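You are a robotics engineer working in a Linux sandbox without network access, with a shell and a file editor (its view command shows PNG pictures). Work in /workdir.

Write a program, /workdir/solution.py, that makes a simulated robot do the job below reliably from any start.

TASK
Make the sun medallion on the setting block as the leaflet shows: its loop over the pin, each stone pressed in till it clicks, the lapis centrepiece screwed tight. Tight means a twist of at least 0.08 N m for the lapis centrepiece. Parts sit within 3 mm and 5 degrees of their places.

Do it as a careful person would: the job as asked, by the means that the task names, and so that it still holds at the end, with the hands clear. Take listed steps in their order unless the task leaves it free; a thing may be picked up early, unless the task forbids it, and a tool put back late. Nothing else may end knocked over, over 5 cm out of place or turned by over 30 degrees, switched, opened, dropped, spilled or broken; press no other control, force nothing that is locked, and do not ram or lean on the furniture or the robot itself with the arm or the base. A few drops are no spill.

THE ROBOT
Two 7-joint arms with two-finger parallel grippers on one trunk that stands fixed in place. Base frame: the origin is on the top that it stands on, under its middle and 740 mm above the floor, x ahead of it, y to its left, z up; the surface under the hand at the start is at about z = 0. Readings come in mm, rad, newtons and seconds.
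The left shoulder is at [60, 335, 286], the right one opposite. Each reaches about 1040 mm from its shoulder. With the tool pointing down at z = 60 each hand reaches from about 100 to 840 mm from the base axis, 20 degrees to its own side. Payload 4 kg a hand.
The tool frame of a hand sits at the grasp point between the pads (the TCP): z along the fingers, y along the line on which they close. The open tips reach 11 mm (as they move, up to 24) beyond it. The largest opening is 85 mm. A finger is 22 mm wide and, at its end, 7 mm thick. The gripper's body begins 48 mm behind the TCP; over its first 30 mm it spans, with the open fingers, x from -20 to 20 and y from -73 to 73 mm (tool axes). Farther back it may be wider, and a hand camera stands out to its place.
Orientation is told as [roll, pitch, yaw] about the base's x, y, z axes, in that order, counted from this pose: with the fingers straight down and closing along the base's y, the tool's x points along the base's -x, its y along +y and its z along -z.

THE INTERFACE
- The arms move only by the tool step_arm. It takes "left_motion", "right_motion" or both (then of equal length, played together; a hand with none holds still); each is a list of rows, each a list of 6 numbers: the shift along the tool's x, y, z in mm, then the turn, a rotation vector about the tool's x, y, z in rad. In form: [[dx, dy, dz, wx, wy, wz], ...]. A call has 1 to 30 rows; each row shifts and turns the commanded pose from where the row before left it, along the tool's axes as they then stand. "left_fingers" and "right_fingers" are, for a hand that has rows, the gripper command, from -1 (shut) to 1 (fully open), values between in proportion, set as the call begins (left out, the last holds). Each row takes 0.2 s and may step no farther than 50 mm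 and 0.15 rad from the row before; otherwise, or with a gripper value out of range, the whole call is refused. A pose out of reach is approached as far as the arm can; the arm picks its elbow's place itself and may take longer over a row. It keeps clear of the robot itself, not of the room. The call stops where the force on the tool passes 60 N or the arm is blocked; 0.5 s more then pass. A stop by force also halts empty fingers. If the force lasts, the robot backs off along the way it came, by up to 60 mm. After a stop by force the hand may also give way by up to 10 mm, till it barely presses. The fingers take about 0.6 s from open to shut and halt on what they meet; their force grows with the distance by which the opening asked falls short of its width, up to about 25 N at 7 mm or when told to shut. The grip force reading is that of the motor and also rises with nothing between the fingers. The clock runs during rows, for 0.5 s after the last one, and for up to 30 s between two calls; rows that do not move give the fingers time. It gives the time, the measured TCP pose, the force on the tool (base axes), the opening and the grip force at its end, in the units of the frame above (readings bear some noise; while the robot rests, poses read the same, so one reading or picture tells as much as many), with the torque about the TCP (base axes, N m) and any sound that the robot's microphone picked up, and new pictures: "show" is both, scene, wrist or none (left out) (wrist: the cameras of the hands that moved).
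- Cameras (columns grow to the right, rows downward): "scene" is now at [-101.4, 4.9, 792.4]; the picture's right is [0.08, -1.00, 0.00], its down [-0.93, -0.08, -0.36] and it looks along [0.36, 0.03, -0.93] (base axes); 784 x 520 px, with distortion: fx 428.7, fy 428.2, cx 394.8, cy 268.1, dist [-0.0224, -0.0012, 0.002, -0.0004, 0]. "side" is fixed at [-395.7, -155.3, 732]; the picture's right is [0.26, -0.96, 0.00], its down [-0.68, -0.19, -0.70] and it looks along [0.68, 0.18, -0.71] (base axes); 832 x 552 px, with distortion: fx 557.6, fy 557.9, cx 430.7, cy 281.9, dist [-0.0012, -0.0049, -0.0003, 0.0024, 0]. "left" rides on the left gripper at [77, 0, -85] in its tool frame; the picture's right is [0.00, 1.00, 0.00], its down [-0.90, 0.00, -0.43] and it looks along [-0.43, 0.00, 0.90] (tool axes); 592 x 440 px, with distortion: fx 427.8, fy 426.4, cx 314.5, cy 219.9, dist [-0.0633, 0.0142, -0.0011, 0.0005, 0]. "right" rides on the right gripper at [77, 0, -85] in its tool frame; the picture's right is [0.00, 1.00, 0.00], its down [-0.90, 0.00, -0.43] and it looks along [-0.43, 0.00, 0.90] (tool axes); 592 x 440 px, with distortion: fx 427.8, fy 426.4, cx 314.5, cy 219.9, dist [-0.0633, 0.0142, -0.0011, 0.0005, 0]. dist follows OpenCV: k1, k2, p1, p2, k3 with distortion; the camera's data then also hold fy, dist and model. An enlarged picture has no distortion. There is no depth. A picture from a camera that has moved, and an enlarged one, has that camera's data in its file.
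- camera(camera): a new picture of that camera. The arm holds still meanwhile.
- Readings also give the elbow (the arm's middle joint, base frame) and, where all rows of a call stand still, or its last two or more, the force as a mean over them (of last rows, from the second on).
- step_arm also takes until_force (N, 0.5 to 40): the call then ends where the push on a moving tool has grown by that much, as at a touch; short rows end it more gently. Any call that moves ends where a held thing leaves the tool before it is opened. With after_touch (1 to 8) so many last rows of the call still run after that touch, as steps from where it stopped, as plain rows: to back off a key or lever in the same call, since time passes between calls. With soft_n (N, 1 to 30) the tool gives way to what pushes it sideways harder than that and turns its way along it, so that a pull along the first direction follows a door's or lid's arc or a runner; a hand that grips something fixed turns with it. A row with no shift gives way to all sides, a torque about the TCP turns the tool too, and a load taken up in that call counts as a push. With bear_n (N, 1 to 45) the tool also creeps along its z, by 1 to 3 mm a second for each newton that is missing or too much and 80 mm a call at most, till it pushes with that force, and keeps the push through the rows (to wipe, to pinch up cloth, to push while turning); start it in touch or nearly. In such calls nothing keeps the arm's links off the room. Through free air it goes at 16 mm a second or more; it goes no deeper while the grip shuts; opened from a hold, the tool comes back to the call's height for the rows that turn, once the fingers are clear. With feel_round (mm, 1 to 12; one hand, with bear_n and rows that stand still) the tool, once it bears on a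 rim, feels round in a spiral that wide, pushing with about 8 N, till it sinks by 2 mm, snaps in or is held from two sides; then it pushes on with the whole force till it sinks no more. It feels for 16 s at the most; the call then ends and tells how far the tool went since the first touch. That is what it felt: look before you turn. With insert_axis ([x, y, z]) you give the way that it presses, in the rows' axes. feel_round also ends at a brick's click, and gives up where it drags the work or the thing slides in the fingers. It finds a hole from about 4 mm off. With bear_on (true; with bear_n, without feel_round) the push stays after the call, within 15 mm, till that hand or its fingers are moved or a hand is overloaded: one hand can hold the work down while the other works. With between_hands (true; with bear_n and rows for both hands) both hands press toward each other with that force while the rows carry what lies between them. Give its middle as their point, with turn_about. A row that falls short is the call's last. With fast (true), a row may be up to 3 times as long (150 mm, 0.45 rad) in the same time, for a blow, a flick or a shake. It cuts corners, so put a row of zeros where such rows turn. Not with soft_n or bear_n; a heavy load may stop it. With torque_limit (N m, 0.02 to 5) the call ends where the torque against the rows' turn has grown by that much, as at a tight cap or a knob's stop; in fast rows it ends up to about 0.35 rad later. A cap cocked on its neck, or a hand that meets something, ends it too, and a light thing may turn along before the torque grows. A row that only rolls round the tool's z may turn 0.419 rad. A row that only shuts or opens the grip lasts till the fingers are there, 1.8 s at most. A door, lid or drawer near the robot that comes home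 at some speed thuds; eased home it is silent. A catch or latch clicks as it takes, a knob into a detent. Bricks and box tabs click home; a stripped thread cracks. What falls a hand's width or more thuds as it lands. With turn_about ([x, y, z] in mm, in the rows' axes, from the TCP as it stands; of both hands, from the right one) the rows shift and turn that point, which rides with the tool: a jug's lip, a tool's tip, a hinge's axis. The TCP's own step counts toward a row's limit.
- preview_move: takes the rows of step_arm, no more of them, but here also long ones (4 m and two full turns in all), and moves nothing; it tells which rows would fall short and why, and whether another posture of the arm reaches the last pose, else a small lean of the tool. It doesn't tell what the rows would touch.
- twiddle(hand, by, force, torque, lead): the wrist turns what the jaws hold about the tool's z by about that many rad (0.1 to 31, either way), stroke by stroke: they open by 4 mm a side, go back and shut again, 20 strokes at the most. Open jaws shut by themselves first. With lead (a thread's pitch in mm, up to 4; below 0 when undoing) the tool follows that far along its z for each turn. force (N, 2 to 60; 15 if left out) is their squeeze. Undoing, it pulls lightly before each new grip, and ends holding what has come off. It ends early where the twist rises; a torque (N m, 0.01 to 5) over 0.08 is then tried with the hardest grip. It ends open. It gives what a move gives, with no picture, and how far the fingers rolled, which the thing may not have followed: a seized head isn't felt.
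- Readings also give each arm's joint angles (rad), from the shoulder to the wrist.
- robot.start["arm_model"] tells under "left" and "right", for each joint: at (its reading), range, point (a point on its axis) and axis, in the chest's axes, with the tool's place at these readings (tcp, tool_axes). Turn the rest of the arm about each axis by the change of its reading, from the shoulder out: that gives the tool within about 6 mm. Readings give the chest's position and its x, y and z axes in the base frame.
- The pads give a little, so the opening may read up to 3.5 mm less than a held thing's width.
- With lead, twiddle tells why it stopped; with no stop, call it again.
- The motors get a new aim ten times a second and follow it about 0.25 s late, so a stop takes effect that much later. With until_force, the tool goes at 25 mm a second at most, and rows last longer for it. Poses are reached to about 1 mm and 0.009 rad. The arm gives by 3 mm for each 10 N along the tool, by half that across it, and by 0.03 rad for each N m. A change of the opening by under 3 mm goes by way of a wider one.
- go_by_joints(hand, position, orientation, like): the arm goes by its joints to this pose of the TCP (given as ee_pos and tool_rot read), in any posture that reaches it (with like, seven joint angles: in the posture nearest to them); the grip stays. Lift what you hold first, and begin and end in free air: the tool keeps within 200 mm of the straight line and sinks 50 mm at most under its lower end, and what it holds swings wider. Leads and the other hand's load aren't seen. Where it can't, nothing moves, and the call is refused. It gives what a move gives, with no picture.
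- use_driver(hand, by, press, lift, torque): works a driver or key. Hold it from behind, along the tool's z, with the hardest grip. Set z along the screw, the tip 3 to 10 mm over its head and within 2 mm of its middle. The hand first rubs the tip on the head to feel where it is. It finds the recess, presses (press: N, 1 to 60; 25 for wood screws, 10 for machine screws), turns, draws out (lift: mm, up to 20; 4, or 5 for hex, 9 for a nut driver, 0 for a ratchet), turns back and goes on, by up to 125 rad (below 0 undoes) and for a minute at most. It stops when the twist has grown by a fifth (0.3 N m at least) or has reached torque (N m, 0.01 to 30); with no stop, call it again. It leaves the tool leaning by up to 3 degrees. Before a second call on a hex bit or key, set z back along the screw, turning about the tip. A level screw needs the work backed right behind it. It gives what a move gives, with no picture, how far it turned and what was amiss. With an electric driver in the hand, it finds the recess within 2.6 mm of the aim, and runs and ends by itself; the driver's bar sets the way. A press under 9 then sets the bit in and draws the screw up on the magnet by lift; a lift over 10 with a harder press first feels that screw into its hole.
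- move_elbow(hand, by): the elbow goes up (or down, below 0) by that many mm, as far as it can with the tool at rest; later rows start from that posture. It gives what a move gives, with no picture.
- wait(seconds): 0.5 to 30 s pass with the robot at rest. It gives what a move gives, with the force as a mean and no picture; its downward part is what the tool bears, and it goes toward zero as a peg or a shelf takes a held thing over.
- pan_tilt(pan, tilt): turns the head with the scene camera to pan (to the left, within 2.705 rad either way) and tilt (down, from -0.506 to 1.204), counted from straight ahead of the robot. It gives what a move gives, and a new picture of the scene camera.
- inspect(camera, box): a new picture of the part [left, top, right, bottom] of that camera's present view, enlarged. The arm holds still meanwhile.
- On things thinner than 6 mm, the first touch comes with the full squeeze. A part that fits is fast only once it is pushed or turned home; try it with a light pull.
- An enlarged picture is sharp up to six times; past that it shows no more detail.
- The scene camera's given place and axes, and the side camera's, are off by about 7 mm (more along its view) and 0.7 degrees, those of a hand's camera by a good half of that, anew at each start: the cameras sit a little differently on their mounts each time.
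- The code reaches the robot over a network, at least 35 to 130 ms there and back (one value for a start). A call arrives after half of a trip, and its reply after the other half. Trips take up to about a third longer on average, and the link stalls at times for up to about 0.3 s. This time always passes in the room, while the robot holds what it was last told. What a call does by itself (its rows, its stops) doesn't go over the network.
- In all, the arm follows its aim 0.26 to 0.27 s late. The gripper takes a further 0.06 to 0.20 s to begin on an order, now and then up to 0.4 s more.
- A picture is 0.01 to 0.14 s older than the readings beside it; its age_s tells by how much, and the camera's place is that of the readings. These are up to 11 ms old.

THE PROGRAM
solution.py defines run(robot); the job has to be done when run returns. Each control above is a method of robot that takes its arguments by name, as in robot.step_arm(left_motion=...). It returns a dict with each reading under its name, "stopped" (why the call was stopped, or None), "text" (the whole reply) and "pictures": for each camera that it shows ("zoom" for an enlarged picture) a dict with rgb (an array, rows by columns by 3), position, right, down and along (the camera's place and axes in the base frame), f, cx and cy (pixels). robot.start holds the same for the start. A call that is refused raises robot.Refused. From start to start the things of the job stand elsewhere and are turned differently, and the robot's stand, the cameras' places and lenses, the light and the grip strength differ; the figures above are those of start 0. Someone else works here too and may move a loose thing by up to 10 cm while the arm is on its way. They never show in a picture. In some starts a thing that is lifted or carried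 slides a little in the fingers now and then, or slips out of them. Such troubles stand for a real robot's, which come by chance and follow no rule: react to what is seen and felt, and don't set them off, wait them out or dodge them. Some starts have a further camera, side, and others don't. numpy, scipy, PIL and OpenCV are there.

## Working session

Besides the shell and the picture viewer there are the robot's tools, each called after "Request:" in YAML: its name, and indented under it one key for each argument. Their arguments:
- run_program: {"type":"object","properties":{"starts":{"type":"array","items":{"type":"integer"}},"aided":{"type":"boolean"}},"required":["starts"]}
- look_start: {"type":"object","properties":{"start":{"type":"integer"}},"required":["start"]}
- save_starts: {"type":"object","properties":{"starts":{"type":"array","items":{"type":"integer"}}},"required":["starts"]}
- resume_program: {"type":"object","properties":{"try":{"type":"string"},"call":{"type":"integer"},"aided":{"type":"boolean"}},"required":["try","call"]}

Start 0 reads:
time_s: 0.0
left_ee_pos: [426.3, 172.2, 354.9]
left_tool_rot: [0.0, 0.0, 0.0]
left_force: [0.0, 0.4, 0.6]
left_wrist_torque: [-0.01, 0.0, 0.01]
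left_finger_gap: 85.4
left_finger_force: 0.0
left_joint angles: [-0.01, 0.25, -0.546, 1.456, 0.129, 1.473, 2.606]
left_elbow: [162.0, 336.6, 695.7]
right_ee_pos: [416.1, -196.1, 298.6]
right_tool_rot: [0.002, -0.002, 0.0]
right_force: [0.0, 0.0, -0.3]
right_wrist_torque: [-0.01, 0.01, -0.02]
right_finger_gap: 85.2
right_finger_force: 0.0
right_joint angles: [-0.386, 0.326, -0.99, 1.653, 0.281, 1.314, 2.491]
right_elbow: [173.6, -386.4, 689.7]
chest position: [-0.1, 0.1, 285.8]
chest axes: [[1.0, 0.0002, 0.0], [-0.0002, 1.0, 0.0], [0.0, 0.0, 1.0]]
head pan, tilt: [0.084, 1.201]
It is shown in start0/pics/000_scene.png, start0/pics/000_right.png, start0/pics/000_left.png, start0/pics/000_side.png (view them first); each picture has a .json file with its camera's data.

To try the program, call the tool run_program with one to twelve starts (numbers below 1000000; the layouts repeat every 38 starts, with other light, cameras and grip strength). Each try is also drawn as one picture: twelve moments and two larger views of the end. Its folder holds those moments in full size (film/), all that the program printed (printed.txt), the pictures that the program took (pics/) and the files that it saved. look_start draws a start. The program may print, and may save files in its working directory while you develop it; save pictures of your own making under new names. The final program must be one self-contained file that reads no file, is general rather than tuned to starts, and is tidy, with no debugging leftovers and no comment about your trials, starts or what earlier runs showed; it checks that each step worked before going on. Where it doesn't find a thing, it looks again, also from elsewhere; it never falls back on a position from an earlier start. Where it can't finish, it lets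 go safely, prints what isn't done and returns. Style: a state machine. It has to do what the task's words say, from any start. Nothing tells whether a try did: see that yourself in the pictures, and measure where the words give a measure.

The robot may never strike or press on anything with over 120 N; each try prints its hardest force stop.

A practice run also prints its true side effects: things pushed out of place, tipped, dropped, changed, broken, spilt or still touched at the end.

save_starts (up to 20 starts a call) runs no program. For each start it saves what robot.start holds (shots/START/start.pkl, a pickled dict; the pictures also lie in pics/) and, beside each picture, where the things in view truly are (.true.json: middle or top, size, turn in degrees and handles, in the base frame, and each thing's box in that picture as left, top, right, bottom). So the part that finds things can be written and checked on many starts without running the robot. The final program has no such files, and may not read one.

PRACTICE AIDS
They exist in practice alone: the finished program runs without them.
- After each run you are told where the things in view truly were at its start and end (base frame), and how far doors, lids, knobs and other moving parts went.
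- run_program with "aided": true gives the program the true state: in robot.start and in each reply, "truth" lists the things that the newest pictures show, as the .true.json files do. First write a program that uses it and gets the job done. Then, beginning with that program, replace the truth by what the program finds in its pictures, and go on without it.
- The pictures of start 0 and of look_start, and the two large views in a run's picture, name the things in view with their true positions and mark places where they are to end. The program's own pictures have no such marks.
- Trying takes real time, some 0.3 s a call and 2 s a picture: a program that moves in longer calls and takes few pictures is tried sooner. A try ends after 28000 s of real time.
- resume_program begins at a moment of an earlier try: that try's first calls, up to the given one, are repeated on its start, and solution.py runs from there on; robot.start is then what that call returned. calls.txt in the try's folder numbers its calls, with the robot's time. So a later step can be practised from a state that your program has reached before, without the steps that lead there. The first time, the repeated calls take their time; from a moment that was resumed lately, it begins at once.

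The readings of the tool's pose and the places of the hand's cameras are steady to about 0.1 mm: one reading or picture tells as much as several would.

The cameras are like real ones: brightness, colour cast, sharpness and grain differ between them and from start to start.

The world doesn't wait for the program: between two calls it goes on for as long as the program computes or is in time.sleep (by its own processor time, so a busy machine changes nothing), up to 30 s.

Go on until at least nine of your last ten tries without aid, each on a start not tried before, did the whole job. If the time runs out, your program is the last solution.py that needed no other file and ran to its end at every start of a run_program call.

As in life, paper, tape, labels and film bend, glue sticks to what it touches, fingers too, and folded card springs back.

```bash
cd /workdir; ls -laR . | head -50; cat start0/pics/*.json; nproc; free -g; python3 -c "import cv2, scipy, numpy; print(cv2.__version__, scipy.__version__, numpy.__version__)"
```

```text
.:
total 16
drwxr-xr-x  4 agent agent 4096 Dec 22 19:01 .
drwxr-xr-x 22 root  root  4096 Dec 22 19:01 ..
drwxr-xr-x  2 agent agent 4096 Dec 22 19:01 pics
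drwxr-xr-x  3 agent agent 4096 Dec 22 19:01 start0

./pics:
total 8
drwxr-xr-x 2 agent agent 4096 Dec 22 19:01 .
drwxr-xr-x 4 agent agent 4096 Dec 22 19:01 ..

./start0:
total 12
drwxr-xr-x 3 agent agent 4096 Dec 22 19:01 .
drwxr-xr-x 4 agent agent 4096 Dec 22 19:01 ..
drwxr-xr-x 2 agent agent 4096 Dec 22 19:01 pics

./start0/pics:
total 1800
drwxr-xr-x 2 agent agent   4096 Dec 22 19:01 .
drwxr-xr-x 3 agent agent   4096 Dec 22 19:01 ..
-rw-r--r-- 1 agent agent    273 Jan  1  1970 000_left.json
-rw-r--r-- 1 agent agent 310620 Jan  1  1970 000_left.png
-rw-r--r-- 1 agent agent    274 Jan  1  1970 000_right.json
-rw-r--r-- 1 agent agent 353005 Jan  1  1970 000_right.png
-rw-r--r-- 1 agent agent    272 Jan  1  1970 000_scene.json
-rw-r--r-- 1 agent agent 552000 Jan  1  1970 000_scene.png
-rw-r--r-- 1 agent agent    276 Jan  1  1970 000_side.json
-rw-r--r-- 1 agent agent 594373 Jan  1  1970 000_side.png
{"position": [349.7, 172.2, 438.9], "right": [-0.0005, 1.0, -0.0017], "down": [0.9019, 0.0012, 0.4321], "along": [0.4321, -0.0013, -0.9019], "f": 427.8, "cx": 314.5, "cy": 219.9, "fy": 426.4, "dist": [-0.0633, 0.0142, -0.0011, 0.0005, 0], "model": "radial", "age_s": 0.063}{"position": [338.8, -195.8, 384.0], "right": [-0.0002, 1.0, -0.0003], "down": [0.9013, 0.0004, 0.4332], "along": [0.4332, -0.0002, -0.9013], "f": 427.8, "cx": 314.5, "cy": 219.9, "fy": 426.4, "dist": [-0.0633, 0.0142, -0.0011, 0.0005, 0], "model": "radial", "age_s": 0.075}{"position": [-101.4, 4.9, 792.4], "right": [0.0841, -0.9965, 0.0], "down": [-0.9287, -0.0784, -0.3624], "along": [0.3611, 0.0305, -0.932], "f": 428.7, "cx": 394.8, "cy": 268.1, "fy": 428.2, "dist": [-0.0224, -0.0012, 0.002, -0.0004, 0], "model": "radial", "age_s": 0.072}{"position": [-395.7, -155.3, 732.0], "right": [0.2621, -0.965, 0.0],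 "down": [-0.6845, -0.1859, -0.7049], "along": [0.6803, 0.1847, -0.7093], "f": 557.6, "cx": 430.7, "cy": 281.9, "fy": 557.9, "dist": [-0.0012, -0.0049, -0.0003, 0.0024, 0], "model": "radial", "age_s": 0.082}2
               total        used        free      shared  buff/cache   available
Mem:               3           0           3           0           0           3
Swap:              0           0           0
4.12.0 1.16.1 2.3.5
```

View /workdir/start0/pics/000_scene.png

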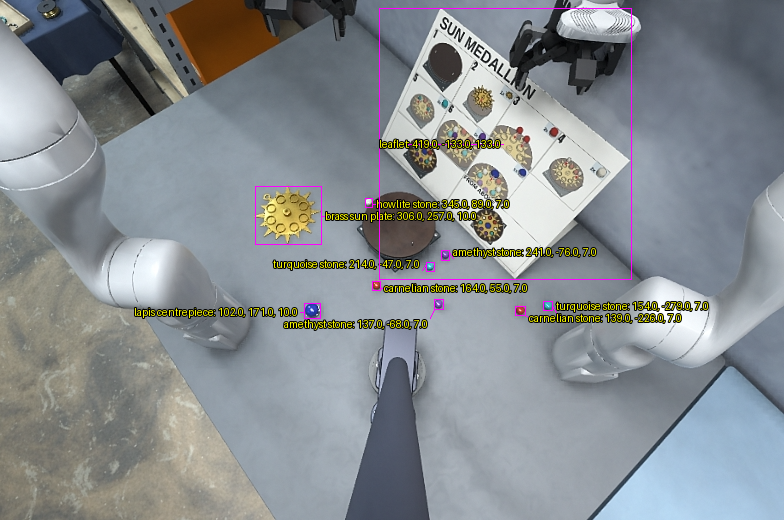

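View /workdir/start0/pics/000_right.png

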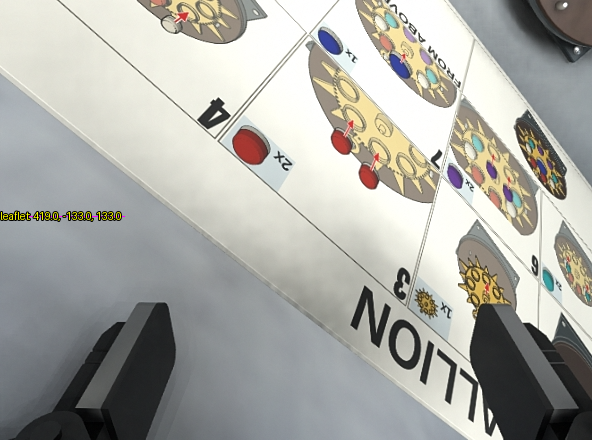

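View /workdir/start0/pics/000_left.png

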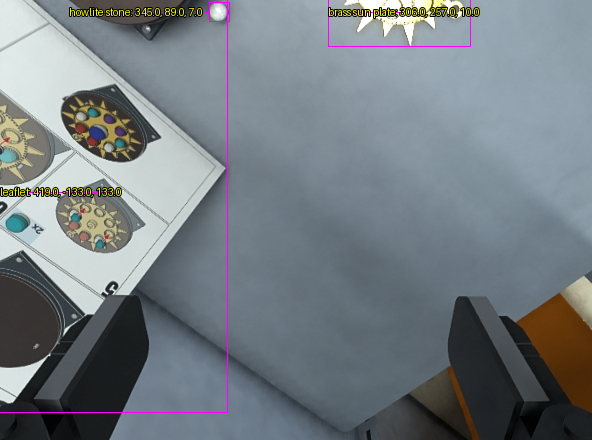

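View /workdir/start0/pics/000_side.png

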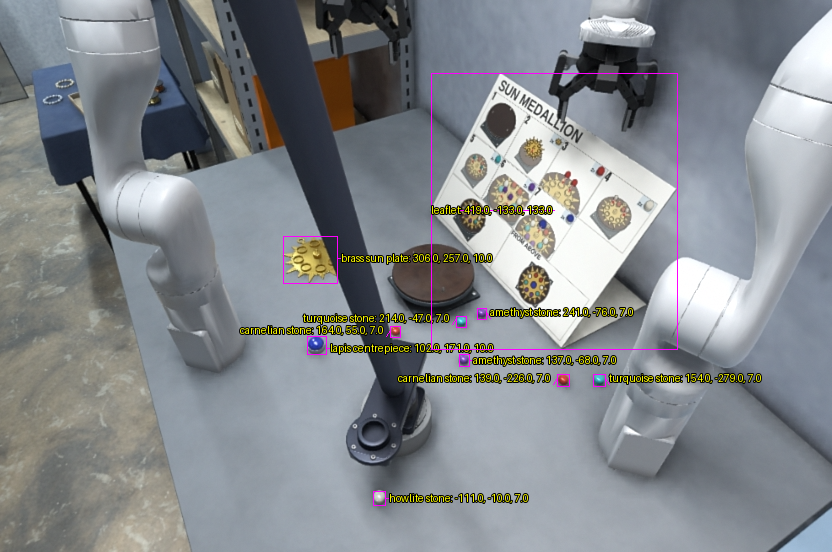

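Request:
save_starts:
  starts: [0,1,2,3,4,5,6,7,8,9,10,11,12,13,14,15,16,17,18,19]

```text
shots/0: start.pkl, pics/000_scene.true.json, pics/000_right.true.json, pics/000_left.true.json, pics/000_side.true.json
shots/1: start.pkl, pics/000_scene.true.json, pics/000_right.true.json, pics/000_left.true.json, pics/000_side.true.json
shots/2: start.pkl, pics/000_scene.true.json, pics/000_right.true.json, pics/000_left.true.json, pics/000_side.true.json
shots/3: start.pkl, pics/000_scene.true.json, pics/000_right.true.json, pics/000_left.true.json, pics/000_side.true.json
shots/4: start.pkl, pics/000_scene.true.json, pics/000_right.true.json, pics/000_left.true.json, pics/000_side.true.json
shots/5: start.pkl, pics/000_scene.true.json, pics/000_right.true.json, pics/000_left.true.json, pics/000_side.true.json
shots/6: start.pkl, pics/000_scene.true.json, pics/000_right.true.json, pics/000_left.true.json, pics/000_side.true.json
shots/7: start.pkl, pics/000_scene.true.json, pics/000_right.true.json, pics/000_left.true.json, pics/000_side.true.json
shots/8: start.pkl, pics/000_scene.true.json, pics/000_right.true.json, pics/000_left.true.json, pics/000_side.true.json
shots/9: start.pkl, pics/000_scene.true.json, pics/000_right.true.json, pics/000_left.true.json, pics/000_side.true.json
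shots/10: start.pkl, pics/000_scene.true.json, pics/000_right.true.json, pics/000_left.true.json, pics/000_side.true.json
shots/11: start.pkl, pics/000_scene.true.json, pics/000_right.true.json, pics/000_left.true.json, pics/000_side.true.json
shots/12: start.pkl, pics/000_scene.true.json, pics/000_right.true.json, pics/000_left.true.json, pics/000_side.true.json
shots/13: start.pkl, pics/000_scene.true.json, pics/000_right.true.json, pics/000_left.true.json, pics/000_side.true.json
shots/14: start.pkl, pics/000_scene.true.json, pics/000_right.true.json, pics/000_left.true.json, pics/000_side.true.json
shots/15: start.pkl, pics/000_scene.true.json, pics/000_right.true.json, pics/000_left.true.json, pics/000_side.true.json
shots/16: start.pkl, pics/000_scene.true.json, pics/000_right.true.json, pics/000_left.true.json, pics/000_side.true.json
shots/17: start.pkl, pics/000_scene.true.json, pics/000_right.true.json, pics/000_left.true.json, pics/000_side.true.json
shots/18: start.pkl, pics/000_scene.true.json, pics/000_right.true.json, pics/000_left.true.json, pics/000_side.true.json
shots/19: start.pkl, pics/000_scene.true.json, pics/000_right.true.json, pics/000_left.true.json, pics/000_side.true.json
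```

```bash
cd /workdir; ls -R shots | head -40; cat shots/0/pics/*true.json
```

```text
shots:
0
1
10
11
12
13
14
15
16
17
18
19
2
3
4
5
6
7
8
9

shots/0:
pics
start.pkl

shots/0/pics:
000_left.json
000_left.png
000_left.true.json
000_right.json
000_right.png
000_right.true.json
000_scene.json
000_scene.png
000_scene.true.json
000_side.json
000_side.png
000_side.true.json

{"time_s": 0.0, "things": [{"name": "brass sun plate", "centre": [306.0, 257.0, 10.0], "size": [138.0, 139.0, 20.0], "yaw": -35.0, "tilt": 0, "foot_top_z": [0.0, 20.0], "box": [328, -23, 470, 46]}, {"name": "carnelian stone", "centre": [164.0, 55.0, 7.0], "size": [16.0, 16.0, 15.0], "yaw": 174.0, "tilt": 0, "foot_top_z": [0.0, 15.0]}, {"name": "carnelian stone", "centre": [139.0, -226.0, 7.0], "size": [16.0, 16.0, 15.0], "yaw": 55.0, "tilt": 0, "foot_top_z": [0.0, 15.0]}, {"name": "howlite stone", "centre": [-111.0, -10.0, 7.0], "size": [16.0, 16.0, 15.0], "yaw": -24.0, "tilt": 0, "foot_top_z": [0.0, 15.0]}, {"name": "howlite stone", "centre": [345.0, 89.0, 7.0], "size": [16.0, 16.0, 15.0], "yaw": 174.0, "tilt": 0, "foot_top_z": [0.0, 15.0], "box": [209, 2, 229, 21]}, {"name": "turquoise stone", "centre": [154.0, -279.0, 7.0], "size": [16.0, 16.0, 15.0], "yaw": -158.0, "tilt": 0, "foot_top_z": [0.0, 15.0]}, {"name": "turquoise stone", "centre": [214.0, -47.0, 7.0], "size": [16.0, 16.0, 15.0], "yaw": -6.0, "tilt": 0, "foot_top_z": [0.0, 15.0]}, {"name": "amethyst stone", "centre": [137.0, -68.0, 7.0], "size": [16.0, 16.0, 15.0], "yaw": 160.0, "tilt": 0, "foot_top_z": [0.0, 15.0]}, {"name": "amethyst stone", "centre": [241.0, -76.0, 7.0], "size": [16.0, 16.0, 15.0], "yaw": 67.0, "tilt": 0, "foot_top_z": [0.0, 15.0]}, {"name": "lapis centrepiece", "centre": [102.0, 171.0, 10.0], "size": [28.0, 28.0, 20.0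], "yaw": -88.0, "tilt": 0, "foot_top_z": [0.0, 20.0]}, {"name": "leaflet", "centre": [419.0, -133.0, 133.0], "size": [420.0, 193.0, 265.0], "yaw": -134.0, "tilt": 0, "foot_top_z": [0.0, 265.0], "box": [-2, -22, 227, 412]}]}{"time_s": 0.0, "things": [{"name": "brass sun plate", "centre": [306.0, 257.0, 10.0], "size": [138.0, 139.0, 20.0], "yaw": -35.0, "tilt": 0, "foot_top_z": [0.0, 20.0]}, {"name": "carnelian stone", "centre": [164.0, 55.0, 7.0], "size": [16.0, 16.0, 15.0], "yaw": 174.0, "tilt": 0, "foot_top_z": [0.0, 15.0]}, {"name": "carnelian stone", "centre": [139.0, -226.0, 7.0], "size": [16.0, 16.0, 15.0], "yaw": 55.0, "tilt": 0, "foot_top_z": [0.0, 15.0]}, {"name": "howlite stone", "centre": [-111.0, -10.0, 7.0], "size": [16.0, 16.0, 15.0], "yaw": -24.0, "tilt": 0, "foot_top_z": [0.0, 15.0]}, {"name": "howlite stone", "centre": [345.0, 89.0, 7.0], "size": [16.0, 16.0, 15.0], "yaw": 174.0, "tilt": 0, "foot_top_z": [0.0, 15.0]}, {"name": "turquoise stone", "centre": [154.0, -279.0, 7.0], "size": [16.0, 16.0, 15.0], "yaw": -158.0, "tilt": 0, "foot_top_z": [0.0, 15.0]}, {"name": "turquoise stone", "centre": [214.0, -47.0, 7.0], "size": [16.0, 16.0, 15.0], "yaw": -6.0, "tilt": 0, "foot_top_z": [0.0, 15.0]}, {"name": "amethyst stone", "centre": [137.0, -68.0, 7.0], "size": [16.0, 16.0, 15.0], "yaw": 160.0, "tilt": 0, "foot_top_z": [0.0, 15.0]}, {"name": "amethyst stone", "centre": [241.0, -76.0, 7.0], "size": [16.0, 16.0, 15.0], "yaw": 67.0, "tilt": 0, "foot_top_z": [0.0, 15.0]}, {"name": "lapis centrepiece", "centre": [102.0, 171.0, 10.0], "size": [28.0, 28.0, 20.0], "yaw": -88.0, "tilt": 0, "foot_top_z": [0.0, 20.0]}, {"name": "leaflet", "centre": [419.0, -133.0, 133.0], "size": [420.0, 193.0, 265.0], "yaw": -134.0, "tilt": 0, "foot_top_z": [0.0, 265.0], "box": [-1,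 -17, 622, 455]}]}{"time_s": 0.0, "things": [{"name": "brass sun plate", "centre": [306.0, 257.0, 10.0], "size": [138.0, 139.0, 20.0], "yaw": -35.0, "tilt": 0, "foot_top_z": [0.0, 20.0], "box": [255, 186, 321, 244]}, {"name": "carnelian stone", "centre": [164.0, 55.0, 7.0], "size": [16.0, 16.0, 15.0], "yaw": 174.0, "tilt": 0, "foot_top_z": [0.0, 15.0], "box": [372, 281, 380, 290]}, {"name": "carnelian stone", "centre": [139.0, -226.0, 7.0], "size": [16.0, 16.0, 15.0], "yaw": 55.0, "tilt": 0, "foot_top_z": [0.0, 15.0], "box": [515, 306, 525, 315]}, {"name": "howlite stone", "centre": [-111.0, -10.0, 7.0], "size": [16.0, 16.0, 15.0], "yaw": -24.0, "tilt": 0, "foot_top_z": [0.0, 15.0]}, {"name": "howlite stone", "centre": [345.0, 89.0, 7.0], "size": [16.0, 16.0, 15.0], "yaw": 174.0, "tilt": 0, "foot_top_z": [0.0, 15.0], "box": [365, 198, 372, 207]}, {"name": "turquoise stone", "centre": [154.0, -279.0, 7.0], "size": [16.0, 16.0, 15.0], "yaw": -158.0, "tilt": 0, "foot_top_z": [0.0, 15.0], "box": [543, 301, 552, 310]}, {"name": "turquoise stone", "centre": [214.0, -47.0, 7.0], "size": [16.0, 16.0, 15.0], "yaw": -6.0, "tilt": 0, "foot_top_z": [0.0, 15.0], "box": [426, 262, 434, 271]}, {"name": "amethyst stone", "centre": [137.0, -68.0, 7.0], "size": [16.0, 16.0, 15.0], "yaw": 160.0, "tilt": 0, "foot_top_z": [0.0, 15.0], "box": [434, 299, 443, 309]}, {"name": "amethyst stone", "centre": [241.0, -76.0, 7.0], "size": [16.0, 16.0, 15.0], "yaw": 67.0, "tilt": 0, "foot_top_z": [0.0, 15.0], "box": [441, 250, 449, 260]}, {"name": "lapis centrepiece", "centre": [102.0, 171.0, 10.0], "size": [28.0, 28.0, 20.0], "yaw": -88.0, "tilt": 0, "foot_top_z": [0.0, 20.0], "box": [304, 303, 320, 318]}, {"name": "leaflet", "centre": [419.0, -133.0, 133.0], "size": [420.0, 193.0, 265.0], "yaw": -134.0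, "tilt": 0, "foot_top_z": [0.0, 265.0], "box": [379, 8, 631, 279]}]}{"time_s": 0.0, "things": [{"name": "brass sun plate", "centre": [306.0, 257.0, 10.0], "size": [138.0, 139.0, 20.0], "yaw": -35.0, "tilt": 0, "foot_top_z": [0.0, 20.0], "box": [283, 236, 337, 283]}, {"name": "carnelian stone", "centre": [164.0, 55.0, 7.0], "size": [16.0, 16.0, 15.0], "yaw": 174.0, "tilt": 0, "foot_top_z": [0.0, 15.0], "box": [390, 326, 400, 337]}, {"name": "carnelian stone", "centre": [139.0, -226.0, 7.0], "size": [16.0, 16.0, 15.0], "yaw": 55.0, "tilt": 0, "foot_top_z": [0.0, 15.0], "box": [557, 374, 569, 386]}, {"name": "howlite stone", "centre": [-111.0, -10.0, 7.0], "size": [16.0, 16.0, 15.0], "yaw": -24.0, "tilt": 0, "foot_top_z": [0.0, 15.0], "box": [373, 491, 385, 505]}, {"name": "howlite stone", "centre": [345.0, 89.0, 7.0], "size": [16.0, 16.0, 15.0], "yaw": 174.0, "tilt": 0, "foot_top_z": [0.0, 15.0]}, {"name": "turquoise stone", "centre": [154.0, -279.0, 7.0], "size": [16.0, 16.0, 15.0], "yaw": -158.0, "tilt": 0, "foot_top_z": [0.0, 15.0], "box": [593, 374, 605, 386]}, {"name": "turquoise stone", "centre": [214.0, -47.0, 7.0], "size": [16.0, 16.0, 15.0], "yaw": -6.0, "tilt": 0, "foot_top_z": [0.0, 15.0], "box": [456, 316, 466, 327]}, {"name": "amethyst stone", "centre": [137.0, -68.0, 7.0], "size": [16.0, 16.0, 15.0], "yaw": 160.0, "tilt": 0, "foot_top_z": [0.0, 15.0], "box": [459, 354, 469, 366]}, {"name": "amethyst stone", "centre": [241.0, -76.0, 7.0], "size": [16.0, 16.0, 15.0], "yaw": 67.0, "tilt": 0, "foot_top_z": [0.0, 15.0], "box": [477, 308, 486, 319]}, {"name": "lapis centrepiece", "centre": [102.0, 171.0, 10.0], "size": [28.0, 28.0, 20.0], "yaw": -88.0, "tilt": 0, "foot_top_z": [0.0, 20.0], "box": [307, 336, 326, 354]}, {"name": "leaflet", "centre": [419.0, -133.0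, 133.0], "size": [420.0, 193.0, 265.0], "yaw": -134.0, "tilt": 0, "foot_top_z": [0.0, 265.0], "box": [431, 73, 677, 349]}]}
```

Request:
save_starts:
  starts: [20,21,22,23,24,25,26,27,28,29,30,31,32,33,34,35,36,37,38,39]

```text
shots/20: start.pkl, pics/000_scene.true.json, pics/000_right.true.json, pics/000_left.true.json, pics/000_side.true.json
shots/21: start.pkl, pics/000_scene.true.json, pics/000_right.true.json, pics/000_left.true.json, pics/000_side.true.json
shots/22: start.pkl, pics/000_scene.true.json, pics/000_right.true.json, pics/000_left.true.json, pics/000_side.true.json
shots/23: start.pkl, pics/000_scene.true.json, pics/000_right.true.json, pics/000_left.true.json, pics/000_side.true.json
shots/24: start.pkl, pics/000_scene.true.json, pics/000_right.true.json, pics/000_left.true.json, pics/000_side.true.json
shots/25: start.pkl, pics/000_scene.true.json, pics/000_right.true.json, pics/000_left.true.json, pics/000_side.true.json
shots/26: start.pkl, pics/000_scene.true.json, pics/000_right.true.json, pics/000_left.true.json, pics/000_side.true.json
shots/27: start.pkl, pics/000_scene.true.json, pics/000_right.true.json, pics/000_left.true.json, pics/000_side.true.json
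shots/28: start.pkl, pics/000_scene.true.json, pics/000_right.true.json, pics/000_left.true.json, pics/000_side.true.json
shots/29: start.pkl, pics/000_scene.true.json, pics/000_right.true.json, pics/000_left.true.json, pics/000_side.true.json
shots/30: start.pkl, pics/000_scene.true.json, pics/000_right.true.json, pics/000_left.true.json, pics/000_side.true.json
shots/31: start.pkl, pics/000_scene.true.json, pics/000_right.true.json, pics/000_left.true.json, pics/000_side.true.json
shots/32: start.pkl, pics/000_scene.true.json, pics/000_right.true.json, pics/000_left.true.json, pics/000_side.true.json
shots/33: start.pkl, pics/000_scene.true.json, pics/000_right.true.json, pics/000_left.true.json, pics/000_side.true.json
shots/34: start.pkl, pics/000_scene.true.json, pics/000_right.true.json, pics/000_left.true.json, pics/000_side.true.json
shots/35: start.pkl, pics/000_scene.true.json, pics/000_right.true.json, pics/000_left.true.json, pics/000_side.true.json
shots/36: start.pkl, pics/000_scene.true.json, pics/000_right.true.json, pics/000_left.true.json, pics/000_side.true.json
shots/37: start.pkl, pics/000_scene.true.json, pics/000_right.true.json, pics/000_left.true.json, pics/000_side.true.json
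shots/38: start.pkl, pics/000_scene.true.json, pics/000_right.true.json, pics/000_left.true.json, pics/000_side.true.json
shots/39: start.pkl, pics/000_scene.true.json, pics/000_right.true.json, pics/000_left.true.json, pics/000_side.true.json
```

```bash
cd /workdir; cat > t1.py <<'E'
import pickle, json, numpy as np
np.set_printoptions(precision=3, suppress=True, linewidth=200)
d=pickle.load(open('shots/0/start.pkl','rb'))
for k,v in d.items():
    if k=='pictures':
        for c,p in v.items(): print(c,{a:(b if a!='rgb' else b.shape) for a,b in p.items()})
    else: print(k,repr(v))
E
python3 t1.py
```

```text
stopped None
text 'time_s: 0.0\nleft_ee_pos: [426.3, 172.2, 354.9]\nleft_tool_rot: [0.0, 0.0, 0.0]\nleft_force: [0.0, 0.4, 0.6]\nleft_wrist_torque: [-0.01, 0.0, 0.01]\nleft_finger_gap: 85.4\nleft_finger_force: 0.0\nleft_joint angles: [-0.01, 0.25, -0.546, 1.456, 0.129, 1.473, 2.606]\nleft_elbow: [162.0, 336.6, 695.7]\nright_ee_pos: [416.1, -196.1, 298.6]\nright_tool_rot: [0.002, -0.002, 0.0]\nright_force: [0.0, 0.0, -0.3]\nright_wrist_torque: [-0.01, 0.01, -0.02]\nright_finger_gap: 85.2\nright_finger_force: 0.0\nright_joint angles: [-0.386, 0.326, -0.99, 1.653, 0.281, 1.314, 2.491]\nright_elbow: [173.6, -386.4, 689.7]\nchest position: [-0.1, 0.1, 285.8]\nchest axes: [[1.0, 0.0002, 0.0], [-0.0002, 1.0, 0.0], [0.0, 0.0, 1.0]]\nhead pan, tilt: [0.084, 1.201]'
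time_s 0.0
left_ee_pos [426.3, 172.2, 354.9]
left_tool_rot [0.0, 0.0, 0.0]
left_force [0.0, 0.4, 0.6]
left_wrist_torque [-0.01, 0.0, 0.01]
left_finger_gap 85.4
left_finger_force 0.0
left_joint angles [-0.01, 0.25, -0.546, 1.456, 0.129, 1.473, 2.606]
left_elbow [162.0, 336.6, 695.7]
right_ee_pos [416.1, -196.1, 298.6]
right_tool_rot [0.002, -0.002, 0.0]
right_force [0.0, 0.0, -0.3]
right_wrist_torque [-0.01, 0.01, -0.02]
right_finger_gap 85.2
right_finger_force 0.0
right_joint angles [-0.386, 0.326, -0.99, 1.653, 0.281, 1.314, 2.491]
right_elbow [173.6, -386.4, 689.7]
chest position [-0.1, 0.1, 285.8]
chest axes [[1.0, 0.0002, 0.0], [-0.0002, 1.0, 0.0], [0.0, 0.0, 1.0]]
head pan, tilt [0.084, 1.201]
scene {'position': array([-101.4,    4.9,  792.4]), 'right': array([ 0.084, -0.997,  0.   ]), 'down': array([-0.929, -0.078, -0.362]), 'along': array([ 0.361,  0.03 , -0.932]), 'f': 428.7, 'cx': 394.8, 'cy': 268.1, 'fy': 428.2, 'dist': array([-0.022, -0.001,  0.002, -0.   ,  0.   ]), 'model': 'radial', 'age_s': 0.072, 'rgb': (520, 784, 3)}
right {'position': array([ 338.8, -195.8,  384. ]), 'right': array([-0.,  1., -0.]), 'down': array([0.901, 0.   , 0.433]), 'along': array([ 0.433, -0.   , -0.901]), 'f': 427.8, 'cx': 314.5, 'cy': 219.9, 'fy': 426.4, 'dist': array([-0.063,  0.014, -0.001,  0.001,  0.   ]), 'model': 'radial', 'age_s': 0.075, 'rgb': (440, 592, 3)}
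left {'position': array([349.7, 172.2, 438.9]), 'right': array([-0.001,  1.   , -0.002]), 'down': array([0.902, 0.001, 0.432]), 'along': array([ 0.432, -0.001, -0.902]), 'f': 427.8, 'cx': 314.5, 'cy': 219.9, 'fy': 426.4, 'dist': array([-0.063,  0.014, -0.001,  0.001,  0.   ]), 'model': 'radial', 'age_s': 0.063, 'rgb': (440, 592, 3)}
side {'position': array([-395.7, -155.3,  732. ]), 'right': array([ 0.262, -0.965,  0.   ]), 'down': array([-0.684, -0.186, -0.705]), 'along': array([ 0.68 ,  0.185, -0.709]), 'f': 557.6, 'cx': 430.7, 'cy': 281.9, 'fy': 557.9, 'dist': array([-0.001, -0.005, -0.   ,  0.002,  0.   ]), 'model': 'radial', 'age_s': 0.082, 'rgb': (552, 832, 3)}
arm_model {'left': {'at': [-0.01065, 0.24958, -0.54699, 1.4556, 0.12933, 1.47236, 2.60613], 'range': [[-3.05433, 3.05433], [-2.19911, 2.19911], [-3.05433, 3.05433], [0.03491, 2.53073], [-3.05433, 3.05433], [-2.04204, 2.04204], [-3.05433, 3.05433]], 'point': [[60.0, 330.0, -128.3], [59.9, 335.4, 0.0], [111.9, 342.3, 203.9], [160.7, 337.4, 408.6], [335.9, 226.1, 388.9], [426.5, 172.2, 378.5], [426.4, 172.0, 211.1]], 'axis': [[0.0, 0.0, -1.0], [-0.0107, 0.9999, 0.0], [0.2471, 0.0026, 0.969], [0.4949, 0.8594, -0.1285], [0.856, -0.5076, -0.0982], [0.5101, 0.8601, -0.0001], [0.0, -0.0001, -1.0]], 'slides': [False, False, False, False, False, False, False], 'tcp': [426.4, 172.0, 69.0], 'tool_axes': [[-1.0, -0.0003, 0.0], [-0.0002, 1.0, -0.0001], [0.0, -0.0001, -1.0]]}, 'right': {'at': [-0.38537, 0.32655, -0.98943, 1.6523, 0.28065, 1.31371, 2.48989], 'range': [[-3.05433, 3.05433], [-2.19911, 2.19911], [-3.05433, 3.05433], [0.03491, 2.53073], [-3.05433, 3.05433], [-2.04204, 2.04204], [-3.05433, 3.05433]], 'point': [[60.0, -330.0, -128.3], [58.0, -335.0, 0.0], [118.1, -366.3, 199.3], [177.3, -386.5, 400.3], [334.3, -259.0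, 349.3], [415.7, -196.7, 322.6], [415.8, -196.4, 155.1]], 'axis': [[0.0, 0.0, 1.0], [0.3759, 0.9267, 0.0], [-0.2972, 0.1206, -0.9472], [-0.527, 0.8065, 0.268], [-0.7694, -0.5867, 0.2526], [-0.6064, 0.7952, 0.0], [-0.0013, -0.001, 1.0]], 'slides': [False, False, False, False, False, False, False], 'tcp': [416.0, -196.3, 13.1], 'tool_axes': [[-1.0, 0.0002, -0.0013], [0.0002, 1.0, 0.0011], [0.0013, 0.001, -1.0]]}}
```

```bash
cd /workdir; mkdir -p v; cat > t2.py <<'E'
import pickle, json, numpy as np, cv2
np.set_printoptions(precision=3, suppress=True, linewidth=200)
for s in range(40):
    d=pickle.load(open(f'shots/{s}/start.pkl','rb'))
    t=json.load(open(f'shots/{s}/pics/000_scene.true.json'))
    print(s,list(d['pictures']),d['left_ee_pos'],d['right_ee_pos'],d['head pan, tilt'],d['chest position'],d['pictures']['scene']['position'])
    print('    ','; '.join(f"{x['name'].split()[0][:4]} {x['centre'][0]:.0f},{x['centre'][1]:.0f},{x['centre'][2]:.0f}"+(f" y{x['yaw']:.0f} s{x['size']}" if x['name'] in('leaflet','brass sun plate') else '') for x in t['things']))
for k in range(0,40,4):
    ims=[pickle.load(open(f'shots/{s}/start.pkl','rb'))['pictures']['scene']['rgb'] for s in range(k,k+4)]
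    ims=[cv2.putText(np.ascontiguousarray(i),str(k+j),(10,30),0,1,(255,0,0),2) for j,i in enumerate(ims)]
    cv2.imwrite(f'v/sc{k}.png',np.vstack([np.hstack(ims[:2]),np.hstack(ims[2:])])[:,:,::-1])
E
python3 t2.py
```

```text
0 ['scene', 'right', 'left', 'side'] [426.3, 172.2, 354.9] [416.1, -196.1, 298.6] [0.084, 1.201] [-0.1, 0.1, 285.8] [-101.4    4.9  792.4]
     bras 306,257,10 y-35 s[138.0, 139.0, 20.0]; carn 164,55,7; carn 139,-226,7; howl -111,-10,7; howl 345,89,7; turq 154,-279,7; turq 214,-47,7; amet 137,-68,7; amet 241,-76,7; lapi 102,171,10; leaf 419,-133,133 y-134 s[420.0, 193.0, 265.0]
1 ['scene', 'right', 'left', 'side'] [424.2, 178.0, 264.2] [356.2, -119.8, 366.4] [0.138, 1.079] [-0.1, -0.1, 285.8] [-92.2   9.5 800.2]
     bras 328,368,10 y48 s[138.0, 139.0, 20.0]; carn 319,9,7; carn 441,190,7; howl 336,-170,7; howl 407,-326,7; turq 445,-140,7; turq 194,-76,7; amet 410,-241,7; amet 243,-140,7; lapi 168,134,10; leaf 621,-29,133 y-86 s[420.0, 193.0, 265.0]
2 ['scene', 'right', 'left', 'side'] [399.1, 229.1, 334.1] [450.2, -93.1, 263.8] [-0.014, 1.052] [-0.0, 0.0, 285.9] [-89.6  -0.9 802. ]
     bras 335,296,10 y178 s[138.0, 139.0, 20.0]; carn 270,40,7; carn 354,-94,7; howl 276,-235,7; howl 354,4,7; turq 463,-273,7; turq 428,-211,7; amet 284,-156,7; amet 201,171,7; lapi 397,-97,10; leaf 632,177,133 y-87 s[420.0, 193.0, 265.0]
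3 ['scene', 'right', 'left', 'side'] [415.4, 197.3, 312.0] [430.8, -160.7, 320.4] [-0.319, 1.03] [0.1, -0.1, 285.8] [-91.6 -22.7 803.5]
     bras 447,241,10 y74 s[138.0, 139.0, 20.0]; carn 32,-86,7; carn 266,-202,7; howl 299,-127,7; howl 150,-4,7; turq 173,-286,7; turq 257,147,7; amet 182,-156,7; amet 46,-231,7; lapi 385,79,10; leaf 538,-82,133 y-136 s[420.0, 193.0, 265.0]
4 ['scene', 'right', 'left', 'side'] [399.3, 228.1, 300.0] [454.9, -67.8, 277.8] [0.347, 1.138] [0.1, 0.1, 285.7] [-100.    21.8  796.2]
     bras 266,386,10 y-158 s[138.0, 139.0, 20.0]; carn 214,-238,7; carn 92,42,7; howl 230,-22,7; howl 350,-127,7; turq 195,-169,7; turq 243,-108,7; amet 262,-235,7; amet 175,-28,7; lapi 221,187,10; leaf 490,86,133 y-92 s[420.0, 193.0, 265.0]
5 ['scene', 'right', 'left', 'side'] [435.1, 149.6, 301.6] [403.8, -220.1, 356.5] [0.051, 1.098] [0.1, -0.1, 285.7] [-93.1   3.4 798.9]
     bras 231,213,10 y24 s[138.0, 139.0, 20.0]; carn 249,94,7; carn 255,-3,7; howl 320,-70,7; howl 486,-239,7; turq 263,-332,7; turq 298,-127,7; amet 225,-199,7; amet 376,-96,7; lapi 238,-62,10; leaf 586,14,133 y-90 s[420.0, 193.0, 265.0]
6 ['scene', 'right', 'left', 'side'] [374.0, 566.8, 331.4] [373.6, 44.9, 237.6] [0.4, 1.196] [0.1, -0.2, 285.8] [-105.5   23.   792.6]
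     bras 255,420,10 y-157 s[138.0, 139.0, 20.0]; carn 212,-2,7; carn 141,205,7; howl 310,-84,7; howl 192,162,7; turq 80,-119,7; turq 81,-231,7; amet 301,-36,7; amet 306,250,7; lapi 123,151,10; leaf 486,115,133 y-90 s[420.0, 193.0, 265.0]
7 ['scene', 'right', 'left', 'side'] [361.6, 103.7, 348.3] [491.2, -233.1, 299.3] [0.161, 1.117] [0.1, 0.0, 285.8] [-95.3  10.5 797.5]
     bras 412,210,10 y168 s[138.0, 139.0, 20.0]; carn 419,-333,7; carn 439,-192,7; howl 319,55,7; howl 312,-43,7; turq 393,-137,7; turq 252,-107,7; amet 387,-219,7; amet 351,-80,7; lapi 189,76,10; leaf 645,-45,133 y-91 s[420.0, 193.0, 265.0]
8 ['scene', 'right', 'left', 'side'] [427.8, 335.7, 317.2] [449.2, -98.3, 282.5] [0.431, 1.201] [-0.1, 0.1, 285.9] [-106.5   24.6  792.4]
     bras 269,304,10 y76 s[138.0, 139.0, 20.0]; carn 144,97,7; carn 279,-75,7; howl 149,-6,7; howl 213,114,7; turq 285,22,7; turq 219,-45,7; amet 239,62,7; amet 336,2,7; lapi 278,454,10; leaf 478,101,133 y-92 s[420.0, 193.0, 265.0]
9 ['scene', 'right', 'left', 'side'] [438.6, 321.3, 260.5] [453.2, -77.7, 340.1] [0.089, 1.035] [-0.1, 0.2, 285.7] [-88.7   6.4 803.1]
     bras 434,213,10 y78 s[138.0, 139.0, 20.0]; carn 423,-56,7; carn 225,224,7; howl 368,-45,7; howl 231,51,7; turq 437,-121,7; turq 258,-141,7; amet 317,169,7; amet 278,58,7; lapi 300,322,10; leaf 638,46,133 y-90 s[420.0, 193.0, 265.0]
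10 ['scene', 'right', 'left', 'side'] [412.4, 203.1, 345.6] [413.4, -201.2, 365.8] [0.166, 1.201] [0.0, -0.0, 285.9] [-102.     9.7  792.4]
     bras 416,298,10 y-2 s[138.0, 139.0, 20.0]; carn 356,92,7; carn 442,-254,7; howl 390,-268,7; howl 370,-80,7; turq 399,-35,7; turq 453,-99,7; amet 241,-59,7; amet 391,153,7; lapi 319,34,10; leaf 636,65,133 y-90 s[420.0, 193.0, 265.0]
11 ['scene', 'right', 'left', 'side'] [428.3, 167.1, 339.3] [430.2, -162.0, 295.8] [0.14, 1.089] [-0.0, -0.1, 285.8] [-93.1   9.4 799.4]
     bras 309,337,10 y145 s[138.0, 139.0, 20.0]; carn 547,-119,7; carn 325,-41,7; howl 511,-72,7; howl 427,-123,7; turq 380,-45,7; turq 400,-277,7; amet 169,-135,7; amet 352,42,7; lapi 358,139,10; leaf 641,127,133 y-91 s[420.0, 193.0, 265.0]
12 ['scene', 'right', 'left', 'side'] [441.9, 389.7, 309.5] [375.6, -22.1, 329.7] [0.281, 1.15] [-0.0, -0.1, 285.6] [-99.7  17.5 795.3]
     bras 291,327,10 y59 s[138.0, 139.0, 20.0]; carn 258,166,7; carn 294,-85,7; howl 126,-115,7; howl 228,-103,7; turq 144,-49,7; turq 119,60,7; amet 208,-171,7; amet 120,181,7; lapi 34,196,10; leaf 478,-36,133 y-86 s[420.0, 193.0, 265.0]
13 ['scene', 'right', 'left', 'side'] [369.0, 74.2, 334.0] [457.1, -294.1, 348.9] [-0.021, 1.133] [-0.0, -0.2, 285.6] [-95.8  -1.3 796.5]
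     bras 234,192,10 y-134 s[138.0, 139.0, 20.0]; carn 333,-84,7; carn 440,-150,7; howl 299,-260,7; howl 466,-65,7; turq 99,-212,7; turq 188,-211,7; amet 213,-168,7; amet 405,-67,7; lapi 243,-25,10; leaf 597,-61,133 y-91 s[420.0, 193.0, 265.0]
14 ['scene', 'right', 'left', 'side'] [438.7, 137.8, 289.1] [434.1, -151.1, 257.9] [0.129, 1.138] [0.2, 0.0, 285.8] [-96.7   8.2 796.2]
     bras 430,210,10 y-83 s[138.0, 139.0, 20.0]; carn 237,80,7; carn 332,-205,7; howl 346,56,7; howl 282,28,7; turq 265,-230,7; turq 421,-39,7; amet 341,-2,7; amet 474,-115,7; lapi 259,270,10; leaf 629,55,133 y-88 s[420.0, 193.0, 265.0]
15 ['scene', 'right', 'left', 'side'] [414.0, 199.4, 339.4] [412.0, -204.6, 340.7] [-0.513, 1.009] [-0.0, -0.0, 285.5] [-96.1 -36.1 805. ]
     bras 319,152,10 y149 s[138.0, 139.0, 20.0]; carn 282,-361,7; carn 367,20,7; howl 159,-233,7; howl 307,-134,7; turq 208,-162,7; turq 326,-2,7; amet 157,-380,7; amet 450,-12,7; lapi 176,-18,10; leaf 591,-101,133 y-91 s[420.0, 193.0, 265.0]
16 ['scene', 'right', 'left', 'side'] [374.2, 394.0, 330.7] [375.3, 23.4, 317.5] [0.353, 1.07] [-0.2, 0.1, 285.7] [-95.2  23.9 800.7]
     bras 383,408,10 y92 s[138.0, 139.0, 20.0]; carn 296,-112,7; carn 148,249,7; howl 375,291,7; howl 254,-85,7; turq 312,28,7; turq 214,-126,7; amet 187,-28,7; amet 252,53,7; lapi 247,240,10; leaf 513,93,133 y-90 s[420.0, 193.0, 265.0]
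17 ['scene', 'right', 'left', 'side'] [426.1, 459.8, 337.8] [374.6, -36.1, 352.1] [0.599, 1.103] [-0.0, 0.1, 285.7] [-105.    37.6  798.5]
     bras 217,376,10 y159 s[138.0, 139.0, 20.0]; carn 188,-226,7; carn 131,-48,7; howl 119,59,7; howl 206,-84,7; turq 288,-12,7; turq 18,-135,7; amet 307,-71,7; amet 172,188,7; lapi 73,238,10; leaf 434,192,133 y-88 s[420.0, 193.0, 265.0]
18 ['scene', 'right', 'left', 'side'] [432.1, 157.2, 299.7] [490.4, -235.1, 277.2] [0.021, 1.096] [0.2, -0.1, 285.9] [-92.9   1.4 798.8]
     bras 353,254,10 y178 s[138.0, 139.0, 20.0]; carn 273,64,7; carn 344,-82,7; howl 310,-179,7; howl 307,-277,7; turq 501,-262,7; turq 142,-257,7; amet 357,-191,7; amet 381,123,7; lapi 206,144,10; leaf 581,40,133 y-95 s[420.0, 193.0, 265.0]
19 ['scene', 'right', 'left', 'side'] [443.3, 122.1, 295.9] [504.5, -275.9, 312.5] [0.035, 1.121] [0.0, 0.2, 285.6] [-94.9   2.3 797.2]
     bras 293,203,10 y-105 s[138.0, 139.0, 20.0]; carn 352,87,7; carn 183,97,7; howl 356,-154,7; howl 407,-143,7; turq 228,-135,7; turq 294,-105,7; amet 251,31,7; amet 291,-234,7; lapi 117,18,10; leaf 543,75,133 y-89 s[420.0, 193.0, 265.0]
20 ['scene', 'right', 'left', 'side'] [364.9, 489.0, 324.8] [372.6, 52.2, 353.1] [0.396, 1.143] [0.1, -0.0, 285.8] [-101.6   24.5  795.8]
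     bras 265,461,10 y105 s[138.0, 139.0, 20.0]; carn 334,-16,7; carn 240,-31,7; howl 83,57,7; howl 269,262,7; turq 182,100,7; turq 302,69,7; amet 226,-129,7; amet 145,-128,7; lapi 137,143,10; leaf 474,174,133 y-89 s[420.0, 193.0, 265.0]
21 ['scene', 'right', 'left', 'side'] [430.3, 161.9, 326.0] [417.5, -192.9, 350.0] [-0.428, 1.201] [0.0, 0.0, 285.8] [-106.4  -24.5  792.4]
     bras 104,193,10 y179 s[138.0, 139.0, 20.0]; carn 139,-136,7; carn 216,-92,7; howl -75,-202,7; howl 91,-43,7; turq 226,-137,7; turq 239,-293,7; amet 186,-212,7; amet 202,115,7; lapi -65,64,10; leaf 380,14,133 y-87 s[420.0, 193.0, 265.0]
22 ['scene', 'right', 'left', 'side'] [436.7, 144.1, 288.6] [410.7, -207.2, 339.7] [-0.173, 1.066] [-0.1, -0.1, 285.8] [-91.7 -11.9 800.9]
     bras 312,188,10 y175 s[138.0, 139.0, 20.0]; carn 333,-137,7; carn 361,33,7; howl 253,-251,7; howl 435,-234,7; turq 460,-328,7; turq 344,-59,7; amet 293,-86,7; amet 224,-56,7; lapi 453,-127,10; leaf 616,-1,133 y-90 s[420.0, 193.0, 265.0]
23 ['scene', 'right', 'left', 'side'] [441.4, 129.0, 327.8] [496.0, -222.7, 279.1] [0.021, 1.07] [-0.1, 0.1, 285.8] [-91.    1.4 800.6]
     bras 269,188,10 y12 s[138.0, 139.0, 20.0]; carn 494,75,7; carn 446,-195,7; howl 301,-72,7; howl 295,53,7; turq 387,-220,7; turq 346,-120,7; amet 423,-353,7; amet 338,16,7; lapi 401,107,10; leaf 635,-35,133 y-92 s[420.0, 193.0, 265.0]
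24 ['scene', 'right', 'left', 'side'] [412.4, 629.5, 305.6] [373.2, 48.7, 313.6] [0.304, 1.201] [0.1, -0.1, 285.8] [-103.8   17.6  792.3]
     bras 233,440,10 y-76 s[138.0, 139.0, 20.0]; carn 88,33,7; carn 105,167,7; howl 233,-13,7; howl 232,124,7; turq 371,120,7; turq 119,94,7; amet 329,61,7; amet 280,-38,7; lapi 189,251,10; leaf 544,131,133 y-89 s[420.0, 193.0, 265.0]
25 ['scene', 'right', 'left', 'side'] [402.0, 223.4, 310.2] [438.3, -138.7, 264.3] [-0.021, 1.159] [-0.1, -0.1, 285.6] [-97.9  -1.2 794.8]
     bras 396,228,10 y-24 s[138.0, 139.0, 20.0]; carn 273,69,7; carn 197,-78,7; howl 288,-129,7; howl 173,20,7; turq 126,-291,7; turq 398,-42,7; amet 213,-162,7; amet 307,142,7; lapi 443,59,10; leaf 439,-181,133 y-134 s[420.0, 193.0, 265.0]
26 ['scene', 'right', 'left', 'side'] [431.9, 157.9, 320.8] [369.5, -274.2, 346.8] [0.337, 1.011] [-0.1, -0.1, 285.9] [-90.8  24.2 804.9]
     bras 380,274,10 y-54 s[138.0, 139.0, 20.0]; carn 432,-195,7; carn 368,-160,7; howl 389,-244,7; howl 439,-121,7; turq 517,-143,7; turq 364,-96,7; amet 472,-176,7; amet 512,-234,7; lapi 302,-119,10; leaf 642,-52,133 y-89 s[420.0, 193.0, 265.0]
27 ['scene', 'right', 'left', 'side'] [388.6, 380.3, 299.2] [375.5, 26.6, 329.7] [0.543, 1.201] [0.0, 0.1, 285.8] [-109.6   30.5  792.4]
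     bras 239,337,10 y-49 s[138.0, 139.0, 20.0]; carn 246,-160,7; carn 255,212,7; howl 386,-78,7; howl 449,-122,7; turq 296,41,7; turq 230,117,7; amet 283,-36,7; amet 376,267,7; lapi 330,-37,10; leaf 540,117,133 y-90 s[420.0, 193.0, 265.0]
28 ['scene', 'right', 'left', 'side'] [357.7, 116.0, 361.3] [472.0, -269.2, 333.7] [0.166, 1.129] [0.0, -0.0, 285.8] [-96.3  10.7 796.8]
     bras 343,266,10 y76 s[138.0, 139.0, 20.0]; carn 395,-285,7; carn 434,89,7; howl 201,-204,7; howl 437,-266,7; turq 503,-374,7; turq 253,-188,7; amet 328,-381,7; amet 443,-133,7; lapi 322,-22,10; leaf 609,42,133 y-89 s[420.0, 193.0, 265.0]
29 ['scene', 'right', 'left', 'side'] [503.1, 487.8, 264.3] [376.4, -2.6, 322.6] [0.218, 1.176] [-0.0, -0.1, 285.9] [-100.6   13.1  793.7]
     bras 380,297,10 y-67 s[138.0, 139.0, 20.0]; carn 176,-38,7; carn 258,227,7; howl 4,-139,7; howl 169,53,7; turq 186,-103,7; turq 238,-60,7; amet 156,-176,7; amet 276,129,7; lapi 335,137,10; leaf 438,-109,133 y-135 s[420.0, 193.0, 265.0]
30 ['scene', 'right', 'left', 'side'] [435.6, 147.3, 260.9] [470.1, -272.9, 352.3] [-0.22, 1.201] [0.1, -0.1, 285.9] [-102.5  -12.8  792.3]
     bras 267,257,10 y-42 s[138.0, 139.0, 20.0]; carn 377,-63,7; carn 215,-75,7; howl 433,149,7; howl 339,-238,7; turq 474,-210,7; turq 473,-56,7; amet 496,-171,7; amet 451,-128,7; lapi 343,118,10; leaf 620,45,133 y-90 s[420.0, 193.0, 265.0]
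31 ['scene', 'right', 'left', 'side'] [414.4, 198.9, 295.7] [441.6, -128.5, 267.4] [-0.126, 1.101] [-0.0, -0.0, 285.9] [-93.9  -8.4 798.5]
     bras 417,207,10 y75 s[138.0, 139.0, 20.0]; carn 253,214,7; carn 455,-80,7; howl 343,69,7; howl 222,55,7; turq 261,102,7; turq 184,51,7; amet 342,-117,7; amet 199,-207,7; lapi 443,-22,10; leaf 638,77,133 y-91 s[420.0, 193.0, 265.0]
32 ['scene', 'right', 'left', 'side'] [367.9, 79.3, 355.6] [471.8, -270.1, 287.9] [-0.045, 1.107] [-0.1, 0.1, 286.0] [-93.9  -3.  798.2]
     bras 297,187,10 y-146 s[138.0, 139.0, 20.0]; carn 261,-92,7; carn 287,-32,7; howl 389,-394,7; howl 340,-170,7; turq 309,-125,7; turq 224,-143,7; amet 174,-355,7; amet 242,-30,7; lapi 176,18,10; leaf 573,-36,133 y-89 s[420.0, 193.0, 265.0]
33 ['scene', 'right', 'left', 'side'] [432.0, 157.8, 293.4] [457.3, -293.4, 325.5] [0.012, 1.065] [-0.1, 0.0, 285.9] [-90.6   0.9 801. ]
     bras 378,164,10 y-176 s[138.0, 139.0, 20.0]; carn 389,-277,7; carn 420,-153,7; howl 372,-129,7; howl 371,-173,7; turq 355,-213,7; turq 258,80,7; amet 481,-306,7; amet 310,-42,7; lapi 204,131,10; leaf 635,-64,133 y-91 s[420.0, 193.0, 265.0]
34 ['scene', 'right', 'left', 'side'] [462.0, 286.6, 261.8] [442.2, -126.0, 301.6] [0.211, 1.138] [-0.0, 0.0, 285.8] [-97.6  13.5 796.2]
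     bras 263,375,10 y-6 s[138.0, 139.0, 20.0]; carn 281,11,7; carn 385,-139,7; howl 181,218,7; howl 180,-86,7; turq 259,67,7; turq 322,77,7; amet 215,207,7; amet 314,-69,7; lapi 193,133,10; leaf 470,138,133 y-91 s[420.0, 193.0, 265.0]
35 ['scene', 'right', 'left', 'side'] [434.8, 149.7, 327.4] [328.2, -183.6, 348.0] [-0.127, 1.201] [0.1, -0.1, 285.8] [-101.6   -7.5  792.4]
     bras 252,278,10 y-46 s[138.0, 139.0, 20.0]; carn -94,-126,7; carn 237,30,7; howl -36,-189,7; howl 139,-145,7; turq 299,2,7; turq 88,-71,7; amet 129,-7,7; amet 20,-131,7; lapi 390,119,10; leaf 354,-191,133 y-135 s[420.0, 193.0, 265.0]
36 ['scene', 'right', 'left', 'side'] [456.4, 54.7, 367.4] [537.3, -475.6, 277.8] [-0.161, 1.025] [-0.0, 0.1, 285.7] [-88.5 -11.5 804. ]
     bras 421,252,10 y79 s[138.0, 139.0, 20.0]; carn 435,-142,7; carn 198,-230,7; howl 284,-80,7; howl 303,-337,7; turq 386,-352,7; turq 484,-300,7; amet 467,-186,7; amet 325,-124,7; lapi 393,77,10; leaf 617,-48,133 y-89 s[420.0, 193.0, 265.0]
37 ['scene', 'right', 'left', 'side'] [502.4, 375.0, 306.6] [456.5, -55.0, 279.1] [0.22, 1.042] [0.1, -0.0, 285.9] [-90.6  15.5 802.7]
     bras 345,335,10 y4 s[138.0, 139.0, 20.0]; carn 208,147,7; carn 363,-4,7; howl 158,-125,7; howl 199,-120,7; turq 428,-139,7; turq 259,214,7; amet 302,-125,7; amet 312,-16,7; lapi 223,398,10; leaf 545,177,133 y-90 s[420.0, 193.0, 265.0]
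38 ['scene', 'right', 'left', 'side'] [413.1, 201.6, 337.1] [438.0, -140.2, 290.7] [-0.304, 1.201] [-0.1, 0.1, 285.9] [-103.8  -17.6  792.3]
     bras 306,257,10 y-35 s[138.0, 139.0, 20.0]; carn 164,55,7; carn 139,-226,7; howl -111,-10,7; howl 345,89,7; turq 154,-279,7; turq 214,-47,7; amet 137,-68,7; amet 241,-76,7; lapi 102,171,10; leaf 419,-133,133 y-134 s[420.0, 193.0, 265.0]
39 ['scene', 'right', 'left', 'side'] [416.9, 194.3, 300.0] [358.9, -112.9, 361.7] [0.108, 1.072] [0.0, -0.1, 285.8] [-91.4   7.5 800.6]
     bras 328,368,10 y48 s[138.0, 139.0, 20.0]; carn 319,9,7; carn 441,190,7; howl 336,-170,7; howl 407,-326,7; turq 445,-140,7; turq 194,-76,7; amet 410,-241,7; amet 243,-140,7; lapi 168,134,10; leaf 621,-29,133 y-86 s[420.0, 193.0, 265.0]
```

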